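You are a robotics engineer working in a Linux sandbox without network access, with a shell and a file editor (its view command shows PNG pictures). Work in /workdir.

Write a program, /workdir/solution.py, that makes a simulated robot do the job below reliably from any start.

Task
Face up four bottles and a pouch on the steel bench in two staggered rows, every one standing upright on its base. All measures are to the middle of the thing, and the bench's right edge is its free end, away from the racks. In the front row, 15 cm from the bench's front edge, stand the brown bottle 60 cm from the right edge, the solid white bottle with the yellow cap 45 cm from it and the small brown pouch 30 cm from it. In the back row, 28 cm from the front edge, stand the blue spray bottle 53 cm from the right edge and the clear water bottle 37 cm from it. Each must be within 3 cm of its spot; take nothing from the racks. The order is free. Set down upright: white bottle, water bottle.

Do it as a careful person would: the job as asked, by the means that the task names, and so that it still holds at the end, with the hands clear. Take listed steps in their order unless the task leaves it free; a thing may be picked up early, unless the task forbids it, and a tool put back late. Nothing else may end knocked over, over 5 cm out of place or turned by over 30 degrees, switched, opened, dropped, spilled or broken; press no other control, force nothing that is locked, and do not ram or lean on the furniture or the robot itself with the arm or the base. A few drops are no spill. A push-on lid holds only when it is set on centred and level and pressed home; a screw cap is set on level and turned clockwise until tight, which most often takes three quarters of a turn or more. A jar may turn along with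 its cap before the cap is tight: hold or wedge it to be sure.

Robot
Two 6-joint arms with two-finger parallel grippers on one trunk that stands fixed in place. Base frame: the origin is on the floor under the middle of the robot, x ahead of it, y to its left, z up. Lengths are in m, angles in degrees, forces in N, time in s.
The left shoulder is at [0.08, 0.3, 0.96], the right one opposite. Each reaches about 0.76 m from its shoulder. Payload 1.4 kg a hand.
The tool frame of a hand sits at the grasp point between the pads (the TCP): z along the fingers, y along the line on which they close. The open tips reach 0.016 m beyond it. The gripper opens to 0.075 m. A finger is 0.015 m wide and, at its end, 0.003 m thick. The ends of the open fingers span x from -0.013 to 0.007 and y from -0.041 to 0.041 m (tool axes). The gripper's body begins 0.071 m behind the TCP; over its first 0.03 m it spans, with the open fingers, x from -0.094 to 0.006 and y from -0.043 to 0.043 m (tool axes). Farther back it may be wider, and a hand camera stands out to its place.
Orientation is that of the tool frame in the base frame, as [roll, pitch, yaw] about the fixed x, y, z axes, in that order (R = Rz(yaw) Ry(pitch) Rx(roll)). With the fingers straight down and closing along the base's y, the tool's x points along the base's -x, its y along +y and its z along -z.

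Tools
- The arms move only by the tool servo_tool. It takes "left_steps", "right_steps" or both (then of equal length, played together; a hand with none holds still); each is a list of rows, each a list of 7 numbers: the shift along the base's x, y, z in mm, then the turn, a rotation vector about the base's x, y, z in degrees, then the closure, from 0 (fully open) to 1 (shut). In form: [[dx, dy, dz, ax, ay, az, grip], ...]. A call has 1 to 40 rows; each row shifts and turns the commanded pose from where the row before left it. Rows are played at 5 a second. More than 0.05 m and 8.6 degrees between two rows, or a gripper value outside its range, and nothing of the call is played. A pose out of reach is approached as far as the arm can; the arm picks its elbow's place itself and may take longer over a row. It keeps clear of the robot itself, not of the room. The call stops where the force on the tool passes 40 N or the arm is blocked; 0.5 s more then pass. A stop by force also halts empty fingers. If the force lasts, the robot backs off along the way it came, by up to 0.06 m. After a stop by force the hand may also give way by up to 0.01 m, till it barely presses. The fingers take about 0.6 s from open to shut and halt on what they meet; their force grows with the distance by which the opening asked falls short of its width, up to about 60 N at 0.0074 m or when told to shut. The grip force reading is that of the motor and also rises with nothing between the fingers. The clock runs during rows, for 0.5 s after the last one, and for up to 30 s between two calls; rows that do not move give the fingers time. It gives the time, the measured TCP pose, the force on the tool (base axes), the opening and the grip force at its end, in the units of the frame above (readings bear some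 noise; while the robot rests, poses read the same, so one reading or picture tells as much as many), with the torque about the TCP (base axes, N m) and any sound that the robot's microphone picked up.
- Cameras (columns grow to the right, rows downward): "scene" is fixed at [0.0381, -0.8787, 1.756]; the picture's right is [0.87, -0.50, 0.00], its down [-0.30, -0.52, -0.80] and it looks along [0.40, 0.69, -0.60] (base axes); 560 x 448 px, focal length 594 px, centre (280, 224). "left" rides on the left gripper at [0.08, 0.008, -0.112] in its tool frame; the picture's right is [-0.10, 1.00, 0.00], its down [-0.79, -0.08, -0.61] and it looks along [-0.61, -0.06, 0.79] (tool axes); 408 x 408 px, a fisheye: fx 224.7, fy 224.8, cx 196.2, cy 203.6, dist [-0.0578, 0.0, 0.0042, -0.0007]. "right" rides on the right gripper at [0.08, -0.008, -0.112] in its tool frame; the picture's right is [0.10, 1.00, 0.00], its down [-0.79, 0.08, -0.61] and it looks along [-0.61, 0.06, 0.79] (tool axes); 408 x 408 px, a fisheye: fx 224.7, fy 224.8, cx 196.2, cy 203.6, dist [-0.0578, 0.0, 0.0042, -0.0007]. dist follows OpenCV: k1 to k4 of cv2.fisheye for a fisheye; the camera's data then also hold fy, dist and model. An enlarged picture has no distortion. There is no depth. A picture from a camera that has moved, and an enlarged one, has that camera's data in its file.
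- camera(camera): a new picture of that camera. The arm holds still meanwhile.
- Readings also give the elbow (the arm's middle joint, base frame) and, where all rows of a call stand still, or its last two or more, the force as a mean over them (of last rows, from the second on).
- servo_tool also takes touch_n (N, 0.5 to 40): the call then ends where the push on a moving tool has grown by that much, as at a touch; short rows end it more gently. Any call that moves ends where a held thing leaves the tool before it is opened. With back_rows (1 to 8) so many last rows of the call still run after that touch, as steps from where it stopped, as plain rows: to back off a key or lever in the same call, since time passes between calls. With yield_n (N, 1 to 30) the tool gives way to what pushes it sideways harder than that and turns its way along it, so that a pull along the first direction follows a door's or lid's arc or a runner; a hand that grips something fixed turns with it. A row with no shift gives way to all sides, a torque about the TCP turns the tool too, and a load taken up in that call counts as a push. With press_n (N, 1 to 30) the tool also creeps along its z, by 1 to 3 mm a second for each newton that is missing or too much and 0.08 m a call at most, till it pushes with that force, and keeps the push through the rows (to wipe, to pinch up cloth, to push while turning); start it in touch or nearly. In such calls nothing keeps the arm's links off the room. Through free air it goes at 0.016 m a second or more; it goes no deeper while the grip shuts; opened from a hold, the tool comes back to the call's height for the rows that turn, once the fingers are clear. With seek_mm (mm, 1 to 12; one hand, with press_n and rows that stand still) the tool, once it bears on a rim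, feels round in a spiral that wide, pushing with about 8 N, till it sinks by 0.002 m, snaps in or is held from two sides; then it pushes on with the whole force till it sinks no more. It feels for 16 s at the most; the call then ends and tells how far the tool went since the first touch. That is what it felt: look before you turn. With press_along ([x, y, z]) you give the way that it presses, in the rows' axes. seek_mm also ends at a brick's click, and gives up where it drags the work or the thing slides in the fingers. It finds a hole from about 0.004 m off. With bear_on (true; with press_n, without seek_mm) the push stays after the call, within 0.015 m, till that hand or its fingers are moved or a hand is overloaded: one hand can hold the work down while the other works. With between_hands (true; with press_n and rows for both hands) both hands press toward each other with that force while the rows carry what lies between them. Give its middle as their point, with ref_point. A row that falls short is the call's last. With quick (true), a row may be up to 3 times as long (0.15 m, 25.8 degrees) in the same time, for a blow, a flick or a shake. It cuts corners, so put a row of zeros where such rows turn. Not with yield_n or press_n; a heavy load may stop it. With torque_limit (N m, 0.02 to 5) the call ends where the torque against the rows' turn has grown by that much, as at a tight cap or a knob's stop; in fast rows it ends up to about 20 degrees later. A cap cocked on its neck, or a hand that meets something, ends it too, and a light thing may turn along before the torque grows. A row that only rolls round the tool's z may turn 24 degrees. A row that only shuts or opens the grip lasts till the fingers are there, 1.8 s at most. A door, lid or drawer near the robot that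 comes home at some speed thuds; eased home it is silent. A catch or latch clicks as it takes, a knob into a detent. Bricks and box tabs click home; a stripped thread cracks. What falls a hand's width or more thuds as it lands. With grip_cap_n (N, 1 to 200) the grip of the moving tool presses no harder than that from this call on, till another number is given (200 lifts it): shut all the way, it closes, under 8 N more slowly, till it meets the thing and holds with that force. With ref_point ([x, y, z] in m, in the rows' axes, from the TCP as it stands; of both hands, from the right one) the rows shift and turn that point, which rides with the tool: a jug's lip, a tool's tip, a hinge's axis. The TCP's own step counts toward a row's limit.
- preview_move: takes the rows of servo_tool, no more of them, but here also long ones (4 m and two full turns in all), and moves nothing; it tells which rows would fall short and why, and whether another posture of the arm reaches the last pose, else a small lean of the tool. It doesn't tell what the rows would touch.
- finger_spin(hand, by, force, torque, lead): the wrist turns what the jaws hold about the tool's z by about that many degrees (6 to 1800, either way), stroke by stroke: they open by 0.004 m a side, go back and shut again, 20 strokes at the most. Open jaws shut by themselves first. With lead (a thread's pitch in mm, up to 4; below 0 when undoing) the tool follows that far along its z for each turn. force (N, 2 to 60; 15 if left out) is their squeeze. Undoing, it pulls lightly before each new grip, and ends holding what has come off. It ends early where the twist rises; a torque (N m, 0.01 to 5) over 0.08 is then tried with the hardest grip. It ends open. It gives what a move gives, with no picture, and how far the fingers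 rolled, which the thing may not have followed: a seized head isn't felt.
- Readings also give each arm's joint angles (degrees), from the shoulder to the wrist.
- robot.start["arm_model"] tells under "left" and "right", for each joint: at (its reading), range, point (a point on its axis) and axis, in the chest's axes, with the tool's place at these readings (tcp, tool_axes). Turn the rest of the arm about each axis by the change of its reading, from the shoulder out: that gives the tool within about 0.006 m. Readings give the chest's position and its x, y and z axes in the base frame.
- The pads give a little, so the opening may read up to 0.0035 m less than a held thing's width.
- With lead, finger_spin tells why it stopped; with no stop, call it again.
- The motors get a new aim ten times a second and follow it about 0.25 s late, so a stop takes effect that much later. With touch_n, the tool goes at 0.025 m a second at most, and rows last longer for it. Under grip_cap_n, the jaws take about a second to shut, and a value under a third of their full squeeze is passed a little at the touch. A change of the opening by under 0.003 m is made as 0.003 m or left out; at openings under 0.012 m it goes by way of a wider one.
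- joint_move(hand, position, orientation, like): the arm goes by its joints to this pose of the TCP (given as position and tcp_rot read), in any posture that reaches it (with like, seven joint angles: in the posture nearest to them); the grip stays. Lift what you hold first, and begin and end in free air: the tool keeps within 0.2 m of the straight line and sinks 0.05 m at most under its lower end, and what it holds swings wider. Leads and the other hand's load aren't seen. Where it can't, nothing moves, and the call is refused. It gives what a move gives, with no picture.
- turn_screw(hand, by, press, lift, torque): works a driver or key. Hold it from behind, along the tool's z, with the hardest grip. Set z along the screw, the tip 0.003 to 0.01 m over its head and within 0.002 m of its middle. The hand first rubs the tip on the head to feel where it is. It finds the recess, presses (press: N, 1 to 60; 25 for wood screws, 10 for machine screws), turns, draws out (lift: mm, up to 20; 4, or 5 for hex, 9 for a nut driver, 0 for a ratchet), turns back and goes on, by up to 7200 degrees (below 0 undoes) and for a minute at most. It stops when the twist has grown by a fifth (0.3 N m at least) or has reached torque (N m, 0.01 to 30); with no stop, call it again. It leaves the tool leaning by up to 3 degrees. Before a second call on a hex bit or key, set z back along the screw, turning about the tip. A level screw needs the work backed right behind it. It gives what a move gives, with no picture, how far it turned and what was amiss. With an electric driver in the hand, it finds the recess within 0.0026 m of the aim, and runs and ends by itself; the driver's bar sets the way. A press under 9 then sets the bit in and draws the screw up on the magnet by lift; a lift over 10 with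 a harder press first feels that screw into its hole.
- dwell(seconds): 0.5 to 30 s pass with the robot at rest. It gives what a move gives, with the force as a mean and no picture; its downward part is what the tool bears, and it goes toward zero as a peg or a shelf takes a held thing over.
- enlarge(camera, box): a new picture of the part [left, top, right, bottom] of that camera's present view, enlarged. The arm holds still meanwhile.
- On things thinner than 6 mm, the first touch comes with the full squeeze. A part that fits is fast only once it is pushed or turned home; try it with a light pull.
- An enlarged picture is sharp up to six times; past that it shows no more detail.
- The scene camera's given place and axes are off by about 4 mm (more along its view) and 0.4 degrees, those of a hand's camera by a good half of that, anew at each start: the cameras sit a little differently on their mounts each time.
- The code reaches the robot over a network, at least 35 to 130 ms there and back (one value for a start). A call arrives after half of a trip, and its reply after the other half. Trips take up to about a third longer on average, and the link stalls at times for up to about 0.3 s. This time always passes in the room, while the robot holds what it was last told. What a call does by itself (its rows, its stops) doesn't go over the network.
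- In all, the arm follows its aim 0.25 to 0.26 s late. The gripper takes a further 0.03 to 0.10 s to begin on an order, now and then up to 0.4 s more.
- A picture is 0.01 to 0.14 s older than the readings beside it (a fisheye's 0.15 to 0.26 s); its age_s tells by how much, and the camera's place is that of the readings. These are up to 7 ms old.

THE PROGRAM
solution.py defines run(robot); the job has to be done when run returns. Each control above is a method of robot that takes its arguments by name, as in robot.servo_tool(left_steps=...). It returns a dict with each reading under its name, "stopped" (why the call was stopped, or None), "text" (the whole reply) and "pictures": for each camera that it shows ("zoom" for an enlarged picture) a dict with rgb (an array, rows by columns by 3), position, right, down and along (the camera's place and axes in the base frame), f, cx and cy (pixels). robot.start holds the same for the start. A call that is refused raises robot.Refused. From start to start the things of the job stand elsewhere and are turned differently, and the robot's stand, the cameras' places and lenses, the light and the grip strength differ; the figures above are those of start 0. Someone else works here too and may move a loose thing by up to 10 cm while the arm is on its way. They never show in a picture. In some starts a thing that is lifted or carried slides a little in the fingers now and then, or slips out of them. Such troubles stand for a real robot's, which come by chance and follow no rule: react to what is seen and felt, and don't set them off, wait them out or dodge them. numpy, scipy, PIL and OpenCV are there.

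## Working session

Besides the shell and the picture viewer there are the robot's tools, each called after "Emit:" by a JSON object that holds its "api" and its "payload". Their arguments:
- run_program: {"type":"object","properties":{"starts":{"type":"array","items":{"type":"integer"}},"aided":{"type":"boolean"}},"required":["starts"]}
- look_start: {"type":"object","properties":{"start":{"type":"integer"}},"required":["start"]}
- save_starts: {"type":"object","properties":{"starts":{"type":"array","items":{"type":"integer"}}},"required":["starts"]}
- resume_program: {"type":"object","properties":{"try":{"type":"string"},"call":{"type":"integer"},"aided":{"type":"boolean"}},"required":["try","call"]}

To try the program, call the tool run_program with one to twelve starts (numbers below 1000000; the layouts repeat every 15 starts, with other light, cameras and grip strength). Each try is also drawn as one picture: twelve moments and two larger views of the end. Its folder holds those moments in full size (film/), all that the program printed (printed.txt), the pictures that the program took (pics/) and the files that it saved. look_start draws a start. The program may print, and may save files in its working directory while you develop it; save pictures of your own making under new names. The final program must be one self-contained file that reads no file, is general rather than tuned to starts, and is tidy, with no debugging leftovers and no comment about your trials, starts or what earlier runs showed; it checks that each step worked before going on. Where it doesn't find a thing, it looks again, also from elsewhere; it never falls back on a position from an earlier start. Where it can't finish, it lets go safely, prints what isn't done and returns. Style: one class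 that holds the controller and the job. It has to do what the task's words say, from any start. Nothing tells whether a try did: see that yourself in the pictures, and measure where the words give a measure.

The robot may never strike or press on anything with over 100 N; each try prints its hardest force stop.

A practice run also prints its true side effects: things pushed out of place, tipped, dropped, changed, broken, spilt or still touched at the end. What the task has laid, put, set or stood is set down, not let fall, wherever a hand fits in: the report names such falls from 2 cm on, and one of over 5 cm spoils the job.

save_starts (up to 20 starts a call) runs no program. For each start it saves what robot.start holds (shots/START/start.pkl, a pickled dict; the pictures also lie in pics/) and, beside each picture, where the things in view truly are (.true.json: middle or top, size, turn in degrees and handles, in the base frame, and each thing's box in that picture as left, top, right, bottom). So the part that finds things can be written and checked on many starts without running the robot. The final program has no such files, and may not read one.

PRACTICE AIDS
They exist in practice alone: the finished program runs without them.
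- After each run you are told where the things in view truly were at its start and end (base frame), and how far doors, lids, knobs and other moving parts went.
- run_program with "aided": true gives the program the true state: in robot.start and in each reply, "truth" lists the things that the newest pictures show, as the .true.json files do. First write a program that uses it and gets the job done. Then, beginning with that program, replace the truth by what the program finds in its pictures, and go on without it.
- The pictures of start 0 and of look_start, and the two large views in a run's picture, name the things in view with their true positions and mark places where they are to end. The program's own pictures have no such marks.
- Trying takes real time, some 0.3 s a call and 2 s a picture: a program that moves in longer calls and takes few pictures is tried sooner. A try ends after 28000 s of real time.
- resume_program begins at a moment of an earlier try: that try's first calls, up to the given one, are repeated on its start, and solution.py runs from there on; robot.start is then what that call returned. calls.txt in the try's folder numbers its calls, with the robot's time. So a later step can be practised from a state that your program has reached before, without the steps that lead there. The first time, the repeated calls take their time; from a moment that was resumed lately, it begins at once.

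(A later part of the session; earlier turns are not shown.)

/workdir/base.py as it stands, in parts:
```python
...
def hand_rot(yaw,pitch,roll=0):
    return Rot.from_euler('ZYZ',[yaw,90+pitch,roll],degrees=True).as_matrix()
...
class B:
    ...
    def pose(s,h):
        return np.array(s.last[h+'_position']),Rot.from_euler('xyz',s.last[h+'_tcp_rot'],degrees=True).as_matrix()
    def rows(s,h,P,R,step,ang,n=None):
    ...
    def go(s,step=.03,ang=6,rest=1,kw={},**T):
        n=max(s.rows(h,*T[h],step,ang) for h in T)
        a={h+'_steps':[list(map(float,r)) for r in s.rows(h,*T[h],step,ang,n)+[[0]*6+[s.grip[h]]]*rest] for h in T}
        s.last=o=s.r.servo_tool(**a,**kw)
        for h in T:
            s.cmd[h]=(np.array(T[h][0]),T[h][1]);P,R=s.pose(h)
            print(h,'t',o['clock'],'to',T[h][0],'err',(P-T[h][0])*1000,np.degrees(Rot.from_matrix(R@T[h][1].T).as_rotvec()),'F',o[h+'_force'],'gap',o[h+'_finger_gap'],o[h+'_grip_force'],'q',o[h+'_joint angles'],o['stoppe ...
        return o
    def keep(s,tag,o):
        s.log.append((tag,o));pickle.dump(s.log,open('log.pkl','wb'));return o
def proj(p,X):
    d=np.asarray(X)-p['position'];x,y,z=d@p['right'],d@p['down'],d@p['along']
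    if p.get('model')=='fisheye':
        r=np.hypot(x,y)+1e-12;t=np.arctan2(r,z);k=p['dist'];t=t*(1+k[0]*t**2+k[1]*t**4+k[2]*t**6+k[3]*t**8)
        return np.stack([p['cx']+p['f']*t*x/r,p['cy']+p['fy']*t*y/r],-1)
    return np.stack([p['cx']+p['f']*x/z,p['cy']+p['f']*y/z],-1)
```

Emit:
{"api": "run_program", "payload": {"starts": [5], "aided": true}}

```text
start 5: the program ran to its end; ended at 62 s after 40 calls; force stops 0; side effects: none; picture: runs/005_start5/film.png
truly, at the start (base frame, m): pine disinfectant bottle middle [0.655, 0.032, 0.992], turned -90.0 degrees; bench front strip top [0.44, 0.215, 0.9], turned -90.0 degrees; fabric whitener bottle middle [0.655, -0.108, 0.998], turned -90.0 degrees; glass cleaner spray bottle middle [0.626, 0.165, 1.02], turned 0.0 degrees; stock bench top [0.828, 0.215, 0.9], turned -90.0 degrees; water bottle middle [0.645, -0.28, 1.006], turned 55.0 degrees; small wool wash pouch middle [0.497, -0.264, 1.007], turned 0.0 degrees; spray trigger middle [0.593, 0.165, 1.1], turned to -0.0 degrees (shut 0.0, open 20.0); cream cap middle [0.655, 0.032, 1.079], turned -90.0 degrees
truly, at the end (base frame, m): pine disinfectant bottle middle [0.655, 0.032, 0.992], turned -90.0 degrees; bench front strip top [0.44, 0.215, 0.9], turned -90.0 degrees; fabric whitener bottle middle [0.655, -0.108, 0.998], turned -90.0 degrees; glass cleaner spray bottle middle [0.626, 0.165, 1.02], turned 0.0 degrees; stock bench top [0.828, 0.215, 0.9], turned -90.0 degrees; water bottle middle [0.645, -0.28, 1.006], turned 55.0 degrees; small wool wash pouch middle [0.497, -0.264, 1.007], turned 0.0 degrees; spray trigger middle [0.593, 0.165, 1.1], turned to -0.0 degrees (shut 0.0, open 20.0); lid middle [0.645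, -0.28, 1.11], turned 55.0 degrees; yellow cap middle [0.655, -0.108, 1.089], turned -90.0 degrees; cream cap middle [0.655, 0.032, 1.079], turned -90.0 degrees
truly, parts that move: spray trigger turns from 0 (shut) to 20 (open) degrees: -0 at the start, -0 to -0 on the way, -0 at the end; kitchen scale tare button slides from 0 (shut) to 2 (open) mm: -0 at the start, -0 to -0 on the way, -0 at the end; printer power switch turns from 8 (shut) to -8 (open) degrees: 8 at the start, 8 to 8 on the way, 8 at the end; green print key slides from 0 (shut) to 4 (open) mm: -0 at the start, -0 to -0 on the way, -0 at the end; printer lid turns from 0 (shut) to 100 (open) degrees: -0 at the start, -0 to -0 on the way, -0 at the end
.1 q [30.3, 10.0, 0.0, 87.9, 20.7, 117.5, 14.0] None []
right t 37.2 to [ 0.33  -0.108  1.13 ] err [ 2.3  2.5 -0.3] [-0.2133  0.1987  0.2472] F [1.3, 0.4, -0.3] gap 0.0749 0.0 q [54.1, -17.4, 0.0, 103.9, 42.2, 137.1, 30.2] None []
right t 39.4 to [ 0.33 -0.3   1.13] err [ 2.4 -0.4  0. ] [ 0.2459 -0.5011 -0.0659] F [-0.1, 0.9, -2.0] gap 0.0749 0.2 q [-0.3, -37.1, 0.0, 113.4, 43.1, 89.7, 0.1] None []
left t 41.2 to [0.33  0.165 1.13 ] err [-1.1  1.6 -4.5] [ 0.438   0.7951 -0.3966] F [-1.1, 2.5, -2.0] gap 0.0749 0.0 q [44.0, -28.5, 0.0, 112.2, 40.2, 128.5, 22.2] None []
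left t 43.6 to [0.496 0.165 1.1  ] err [-2.4 -0.1 -3.2] [0.0852 0.9001 0.2806] F [-3.0, 1.1, -2.8] gap 0.0749 0.0 q [24.1, -1.0, 0.0, 100.3, 18.8, 111.8, 11.1] None []
left t 45.7 to [0.33  0.165 1.13 ] err [ 3.  -1.6  0.3] [ 0.0423 -0.0002 -0.5094] F [2.7, -0.1, 0.7] gap 0.0749 0.0 q [43.9, -27.9, 0.0, 111.5, 39.1, 128.5, 21.7] None []
left t 47.5 to [0.33 0.3  1.13] err [ 1.7 -1.5 -0.2] [-0.198  -0.2014  0.4532] F [-0.3, -1.9, -4.7] gap 0.0749 0.2 q [0.7, -37.0, 0.0, 113.2, 43.5, 90.9, 0.8] None []
right t 49.5 to [ 0.33   -0.3546  1.13  ] err [-0.2     0.8649 -2.9   ] [ 0.0395  0.3917 -0.2569] F [-0.3, 5.4, -4.6] gap 0.0749 0.1 q [-38.5, -19.1, 0.0, 101.6, 66.3, 30.0, -54.7] None []
right t 52.3 to [ 0.5385 -0.3546  1.1   ] err [-4.2102  1.0649  0.6   ] [ 0.1736  0.1204 -0.0468] F [-4.3, 1.1, -2.1] gap 0.0749 0.1 q [-19.5, 13.6, 0.0, 80.9, 34.4, 42.4, -30.5] None []
right t 54.9 to [ 0.33   -0.3546  1.13  ] err [ 1.     -1.2351 -1.7   ] [-0.2635  0.3039 -0.3905] F [1.5, 0.1, -0.7] gap 0.0749 0.2 q [-38.7, -18.7, 0.0, 100.9, 66.5, 30.1, -55.0] None []
right t 56.9 to [ 0.33 -0.3   1.13] err [-0.6 -0.1 -0.8] [0.1502 0.1    0.2597] F [-0.6, -1.3, -1.2] gap 0.0749 0.0 q [-0.4, -37.2, 0.0, 113.2, 44.1, 89.3, -0.2] None []
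right t 58.1 to [ 0.33  -0.264  1.13 ] err [ 0.2 -1.4  1.6] [0.0855 0.3999 0.081 ] F [1.5, -0.7, 3.1] gap 0.0749 0.1 q [13.8, -39.9, 0.0, 117.1, 38.8, 102.3, 6.1] None []
right t 59.7 to [ 0.367 -0.264  1.1  ] err [-1.2 -0.4  3.6] [ 0.4608 -0.2052 -0.3022] F [-0.4, 1.7, 3.5] gap 0.0749 0.0 q [11.6, -35.3, 0.0, 123.0, 27.6, 100.6, 5.5] None []
right t 60.9 to [ 0.33  -0.264  1.13 ] err [ 2.2 -0.9 -3.3] [0.085  0.1999 0.0811] F [0.6, -1.3, -1.1] gap 0.0749 0.0 q [13.8, -40.0, 0.0, 118.6, 37.4, 102.3, 6.0] None []
right t 62.1 to [ 0.33 -0.3   1.13] err [-0.3  0.1 -3. ] [-0.05    0.0001 -0.2866] F [0.0, 1.3, -3.4] gap 0.0749 0.0 q [0.3, -37.4, 0.0, 113.9, 43.5, 90.5, 0.2] None []
```

```bash
cd /workdir; cat > rect.py <<'E'
from base import *
def rectify(p,O,ex,ey,xr,yr,s=3000):
    xs=np.arange(xr[0],xr[1],1/s);ys=np.arange(yr[1],yr[0],-1/s)
    X=O+xs[None,:,None]*ex+ys[:,None,None]*ey
    uv=proj(p,X).astype(np.float32)-.5
    im=cv2.remap(p['rgb'][...,::-1].copy(),uv[...,0],uv[...,1],cv2.INTER_CUBIC)
    im=(255*(im/255.)**.7).astype(np.uint8);g=im.copy()
    for v in np.arange(np.ceil(xr[0]*100),xr[1]*100):
        c=int((v/100-xr[0])*s);cv2.line(g,(c,0),(c,len(ys)),(0,0,255) if v%5==0 else (0,255,0),1)
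        if v%2==0: cv2.putText(im,str(int(v)),(c+2,12),0,.4,(0,0,255));cv2.putText(g,str(int(v)),(c+2,12),0,.4,(0,0,255))
    for v in np.arange(np.ceil(yr[0]*100),yr[1]*100):
        c=int((yr[1]-v/100)*s);cv2.line(g,(0,c),(len(xs),c),(0,0,255) if v%5==0 else (0,255,0),1)
        if v%2==0: cv2.putText(im,str(int(v)),(2,c-2),0,.4,(0,0,255));cv2.putText(g,str(int(v)),(2,c-2),0,.4,(0,0,255))
    return cv2.addWeighted(im,.7,g,.3,0)
E
python3 - <<'E'
from rect import *
L=dict(pickle.load(open('runs/005_start5/log.pkl','rb')))
ims=[]
for tag in('side','sidec','top','topc'):
    o=L[tag];P,R=o['pose']['left']
    ims.append(rectify(o['pictures']['zoom'],P,R[:,2],-R[:,0] if 'side' in tag else R[:,1],(-.27,.04),(-.14,.14),2800))
cv2.imwrite('pics/a.png',np.vstack([np.hstack(ims[:2]),np.hstack(ims[2:])]))
ims=[];ims2=[]
for tag,o in L.items():
    n=tag.replace('hand ','')
    if 'bottle' in tag or 'pouch' in tag:
        t=[t for t in L['pine disinfectant bottle']['truth']+o['truth'] if t['name']==n][0];p=o['pictures']['zoom'];O=np.array([*t['centre'][:2],.9])
        d=O-p['position'];ex=np.cross(d,[0,0,1]);ex/=np.linalg.norm(ex)
        if 'hand' not in tag and('spray' in n or 'pouch' in n): ex=np.array([1,0,0])
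        (ims2 if 'hand' in tag else ims).append(rectify(p,O,ex,np.array([0,0,1]),(-.07,.07),(-.03,.27),3000))
cv2.imwrite('pics/b.png',np.hstack(ims));cv2.imwrite('pics/c.png',np.hstack(ims2))
E
```

```text
(no output)
```

View /workdir/pics/a.png

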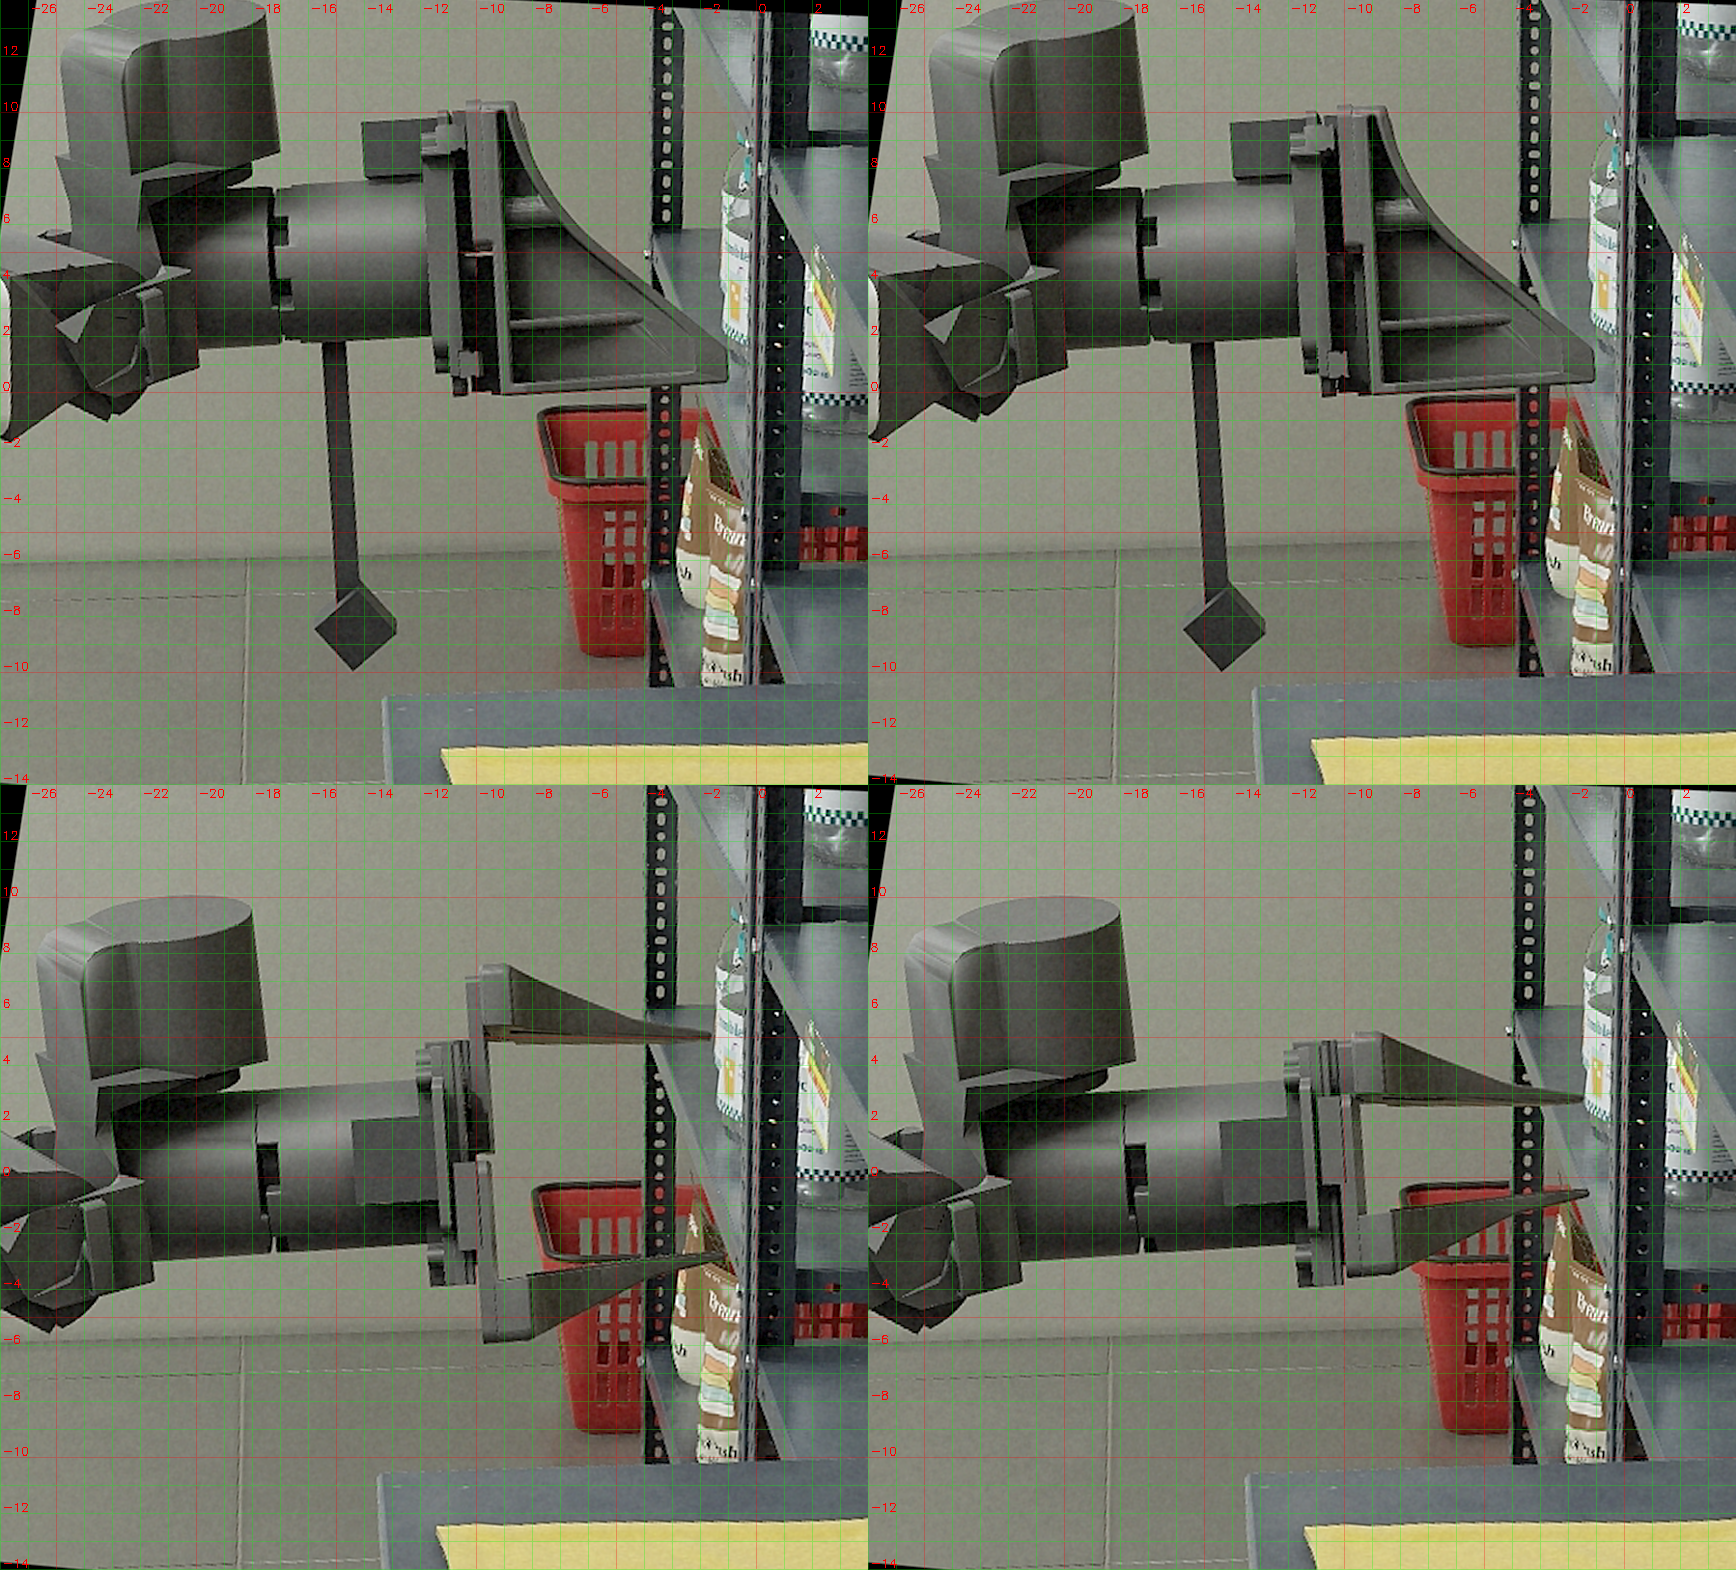

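View /workdir/pics/b.png

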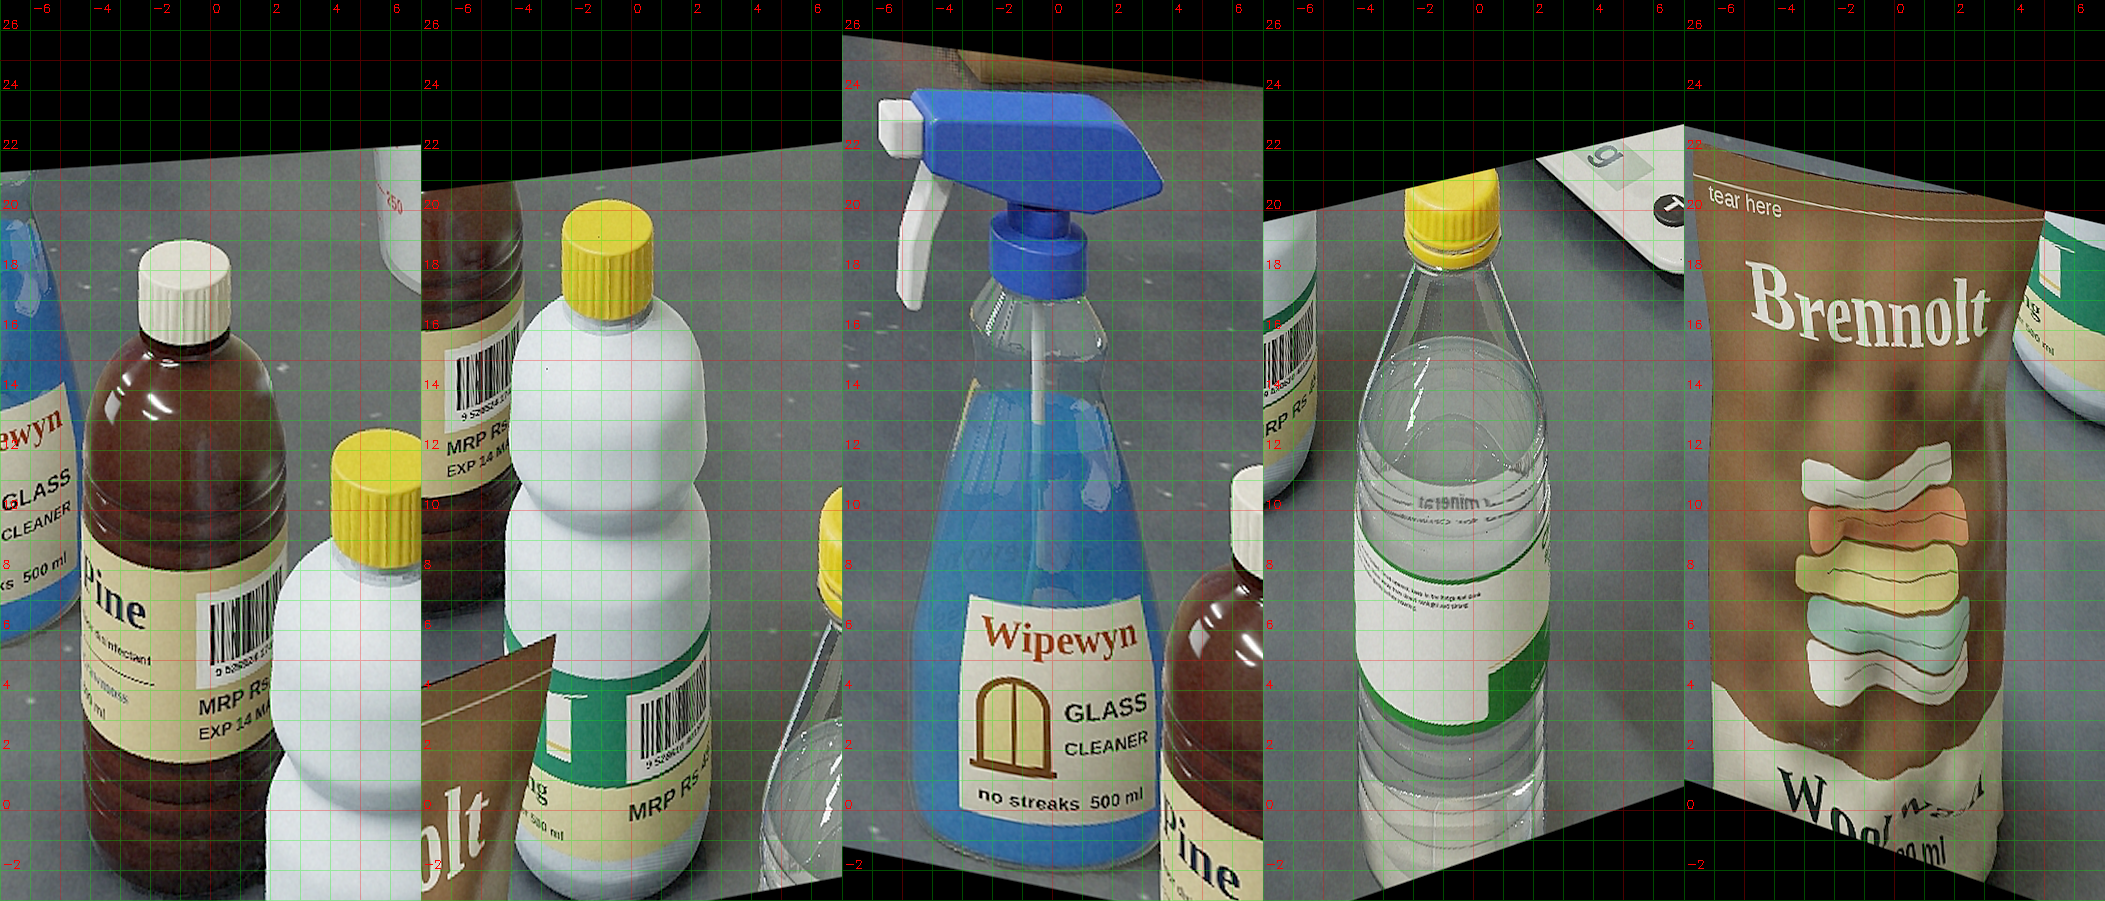

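View /workdir/pics/c.png

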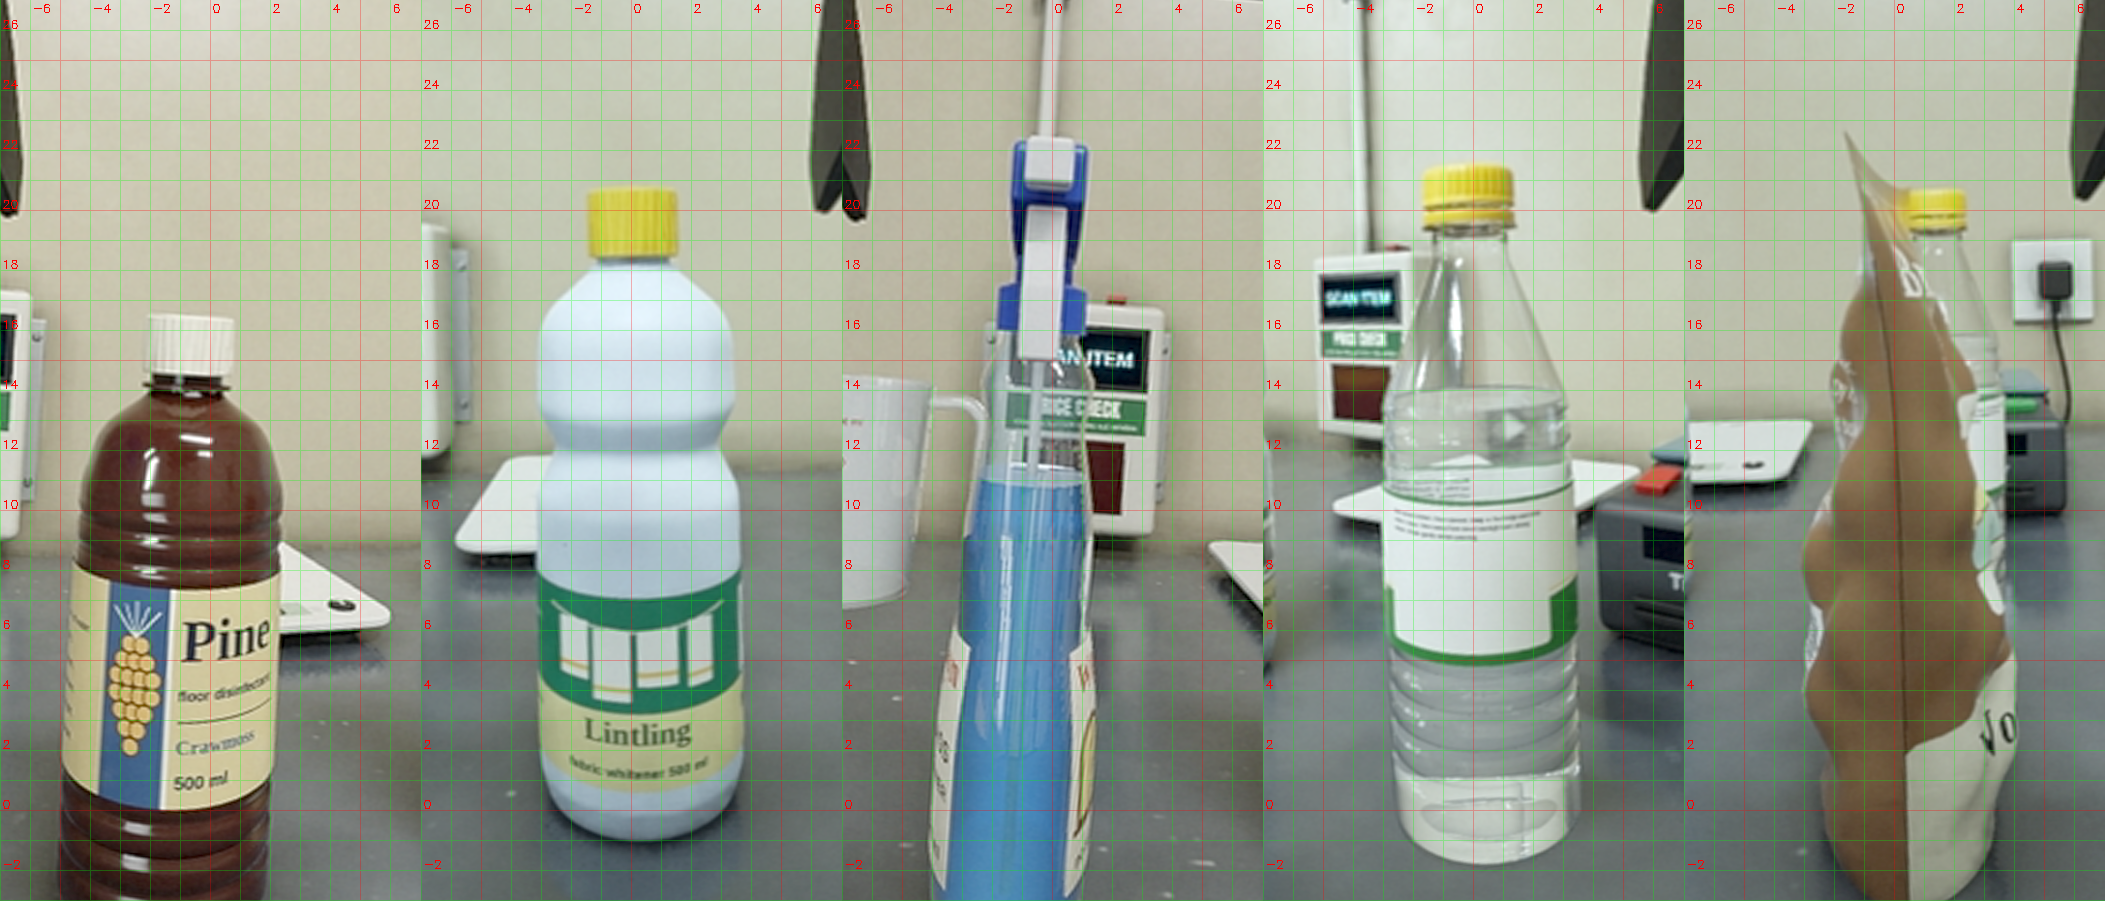

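```bash
cd /workdir; cat > e3.py <<'E'
def run(robot):
    import time
    t0=time.time()
    b=B(robot);A=np.array
    def T(n):
        t=[t for t in b.last['truth'] if n in t['name']][0];print('   TRUE',n,t['centre'],t['yaw'],t['tilt']);return A(t['centre'])
    def pic(tag,c):
        o=robot.camera(camera=c);o['pose']={k:b.pose(k) for k in('left','right')};b.keep(tag,o)
    b.go(left=(A([.29,.3,1.03]),hand_rot(0,80)),right=(A([.29,-.3,1.03]),hand_rot(0,80)))
    b.go(left=(A([.3,.3,1.12]),hand_rot(0,30)),right=(A([.3,-.3,1.12]),hand_rot(0,30)))
    def job(n,h,z,yaw,pitch,via,yaw2,off=0):
        print('=====',n)
        pic('s','scene')
        c=T(n);c[2]=z;c[0]+=off;R=hand_rot(yaw,pitch);hd=A([np.cos(np.radians(yaw)),np.sin(np.radians(yaw)),0])
        pre=c-.07*hd
        b.go(**{h:(A([.33,pre[1],1.2]),R)});b.go(**{h:(pre+[-.04,0,.06],R)});b.go(**{h:(pre,R)},rest=2);pic('pre',h)
        b.go(**{h:(c,R)},step=.015,rest=2);pic('at',h)
        b.grip[h]=1;b.go(**{h:(c,R)},rest=6);pic('shut',h);T(n)
        for k in range(3):
            b.go(**{h:(c+[0,0,.012*(k+1)],R)},step=.006,rest=3);T(n)
        pic('up',h);R=hand_rot(yaw2,pitch)
        for v in via:
            g=A([v[0]+off,v[1],z]);b.go(**{h:(g+[0,0,.036],R)},step=.015,ang=3,rest=2);T(n)
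        pic('over',h);pic('s','scene')
        for k in (.02,.012,.006,0,-.005,-.01):
            b.go(**{h:(g+[0,0,k],R)},step=.006,rest=3);T(n)
        b.go(**{h:(g+[0,0,0],R)},step=.006,rest=3);T(n)
        b.grip[h]=0;b.go(**{h:b.cmd[h]},rest=5);T(n)
        hd=A([np.cos(np.radians(yaw2)),np.sin(np.radians(yaw2)),0])
        b.go(**{h:(g-.06*hd+[0,0,.02],R)},step=.02);pic('after',h);b.go(**{h:(g-.1*hd+[0,0,.12],R)});b.go(**{h:(A([.3,.3 if h=='left' else -.3,1.2]),hand_rot(0,30))});T(n)
    job('pine','left',1.082,-15,10,[(.56,.13),(.47,.2),(.47,.40)],5)
    job('spray bottle','left',1.125,0,18,[(.64,.155)],-5,.003)
    job('whitener','right',1.092,22,8,[(.51,.075)],30)
    job('pouch','right',1.095,0,35,[(.47,-.28)],0)
    job('water','right',1.109,5,12,[(.64,-.005)],20)
    print('real',time.time()-t0)
E
cat base.py e3.py > solution.py
```

```text
(no output)
```

Emit:
{"api": "run_program", "payload": {"starts": [0], "aided": true}}

```text
start 0: the program crashed; ended at 138 s after 97 calls; force stops 0; side effects: pouch is still touched; picture: runs/006_start0/film.png
truly, at the start (base frame, m): pine disinfectant bottle middle [0.705, 0.12, 0.992], turned -90.0 degrees; bench front strip top [0.49, 0.315, 0.9], turned -90.0 degrees; fabric whitener bottle middle [0.705, -0.02, 0.998], turned -90.0 degrees; glass cleaner spray bottle middle [0.665, 0.28, 1.02], turned 0.0 degrees; stock bench top [0.879, 0.315, 0.9], turned -90.0 degrees; water bottle middle [0.699, -0.179, 1.006], turned -86.0 degrees; small wool wash pouch middle [0.52, -0.191, 1.007], turned 0.0 degrees; spray trigger middle [0.632, 0.28, 1.1], turned to -0.0 degrees (shut 0.0, open 20.0); left cupboard door middle [0.397, 0.261, 0.499], turned to 0.0 degrees (shut 0.0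, open 100.0); right cupboard door middle [0.397, -0.131, 0.499], turned to 0.0 degrees (shut 0.0, open 100.0)
truly, at the end (base frame, m): pine disinfectant bottle middle [0.472, 0.393, 0.992], turned -70.0 degrees; fabric whitener bottle middle [0.522, 0.058, 0.998], turned -82.0 degrees; glass cleaner spray bottle middle [0.643, 0.169, 1.02], turned -4.0 degrees; stock bench top [0.879, 0.315, 0.9], turned -90.0 degrees; water bottle middle [0.699, -0.179, 1.006], turned -86.0 degrees; small wool wash pouch middle [0.515, -0.192, 1.007]; lid middle [0.699, -0.179, 1.11], turned -86.0 degrees; cream cap middle [0.472, 0.393, 1.079], turned -70.0 degrees; yellow cap middle [0.522, 0.058, 1.089], turned -82.0 degrees; spray trigger middle [0.609, 0.171, 1.1], turned to -0.0 degrees (shut 0.0, open 20.0); printer power switch middle [0.859, -0.175, 0.975], turned to 8.0 degrees (shut 8.0, open -8.0); green print key middle [0.859, -0.24, 0.974], slid to -0.0 (shut 0.0, open 0.004); ticket printer middle [0.922, -0.21, 0.937], turned -90.0 degrees; printer lid middle [0.955, -0.21, 0.979], turned to -0.0 degrees (shut 0.0, open 100.0)
truly, parts that move: spray trigger turns from 0 (shut) to 20 (open) degrees: -0 at the start, -0 to -0 on the way, -0 at the end; left cupboard door turns from 0 (shut) to 100 (open) degrees: 0 at the start, 0 to 0 on the way, 0 at the end; right cupboard door turns from 0 (shut) to 100 (open) degrees: 0 at the start, 0 to 0 on the way, 0 at the end; kitchen scale tare button slides from 0 (shut) to 2 (open) mm: -0 at the start, -0 to -0 on the way, -0 at the end; printer power switch turns from 8 (shut) to -8 (open) degrees: 8 at the start, 8 to 8 on the way, 8 at the end; green print key slides from 0 (shut) to 4 (open) mm: -0 at the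 start, -0 to -0 on the way, -0 at the end; price checker switch turns from 8 (shut) to -8 (open) degrees: -8 at the start, -8 to -8 on the way, -8 at the end; printer lid turns from 0 (shut) to 100 (open) degrees: -0 at the start, -0 to -0 on the way, -0 at the end
 1.  -2.8  2.3] [ 0.3319 -0.7322 -0.4947] F [-2.1, -2.3, -0.7] gap 0.075 0.0 q [43.3, 19.1, 0.0, 94.1, -15.8, 103.7, 1.7] None []
   TRUE whitener [0.522, 0.058, 0.998] -82.0 0
right t 123.4 to [0.458 0.045 1.112] err [ 2.1615  1.4    -0.3   ] [ 0.0119 -0.3416  0.1112] F [3.0, 2.6, 0.5] gap 0.075 0.1 q [45.4, 6.9, 0.0, 104.7, -13.6, 105.2, 1.9] None []
right t 125.2 to [0.4234 0.025  1.212 ] err [ 2.1025  0.     -8.3   ] [-0.75    0.3601  0.1328] F [0.6, 0.0, -3.1] gap 0.075 0.1 q [47.1, -0.4, 0.0, 90.4, 9.0, 106.9, 2.2] None []
right t 128.4 to [ 0.3 -0.3  1.2] err [-0.3 -0.7 -2.9] [ 0.0503  0.0999 -0.1134] F [-0.1, 2.1, -2.4] gap 0.075 0.0 q [-0.3, -33.7, 0.0, 93.2, 60.7, 89.8, -0.1] None []
   TRUE whitener [0.522, 0.058, 0.998] -82.0 0
===== pouch
   TRUE pouch [0.52, -0.191, 1.007] 0.0 0
right t 130.1 to [ 0.33  -0.191  1.2  ] err [-0.3 -1.8 -0.7] [ 0.0003 -0.3     0.1   ] F [-0.4, -1.8, -3.5] gap 0.075 0.0 q [34.2, -16.9, 0.0, 79.7, 67.0, 117.4, 21.0] None []
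right t 131.7 to [ 0.41  -0.191  1.155] err [-3.2 -0.7  3.7] [ 0.2256 -0.6008 -0.0711] F [-0.7, 1.5, 1.9] gap 0.075 0.0 q [24.7, -10.0, 0.0, 87.0, 50.1, 110.2, 14.8] None []
right t 133.3 to [ 0.45  -0.191  1.095] err [-2.3 -1.8  6.4] [ 0.2251 -0.601  -0.1711] F [-0.2, 1.2, 2.2] gap 0.075 0.1 q [21.2, -6.7, 0.0, 98.2, 34.7, 107.4, 12.7] None []
right t 135.5 to [ 0.52  -0.191  1.095] err [-1.6  0.4  2.2] [ 0.1127 -0.4004 -0.2358] F [-1.7, 0.5, -0.9] gap 0.075 0.0 q [17.5, 7.8, 0.0, 84.6, 33.4, 104.4, 10.4] None []
right t 138.1 to [ 0.52  -0.191  1.095] err [-0.5  0.1  0.8] [ 0.0574 -0.0002 -0.2181] F [-3.4, 0.4, -0.7] gap 0.0015 60.1 q [17.4, 8.4, 0.0, 84.0, 33.9, 104.3, 10.4] None []
Traceback (most recent call last):
  File "solution.py", line 79, in run
    job('pouch','right',1.095,0,35,[(.47,-.28)],0)
    ~~~^^^^^^^^^^^^^^^^^^^^^^^^^^^^^^^^^^^^^^^^^^^
  File "solution.py", line 63, in job
    b.grip[h]=1;b.go(**{h:(c,R)},rest=6);pic('shut',h);T(n)
                                                       ~^^^
  File "solution.py", line 51, in T
    t=[t for t in b.last['truth'] if n in t['name']][0];print('   TRUE',n,t['centre'],t['yaw'],t['tilt']);return A(t['centre'])
                                                                                      ~^^^^^^^
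KeyError: 'yaw'
```

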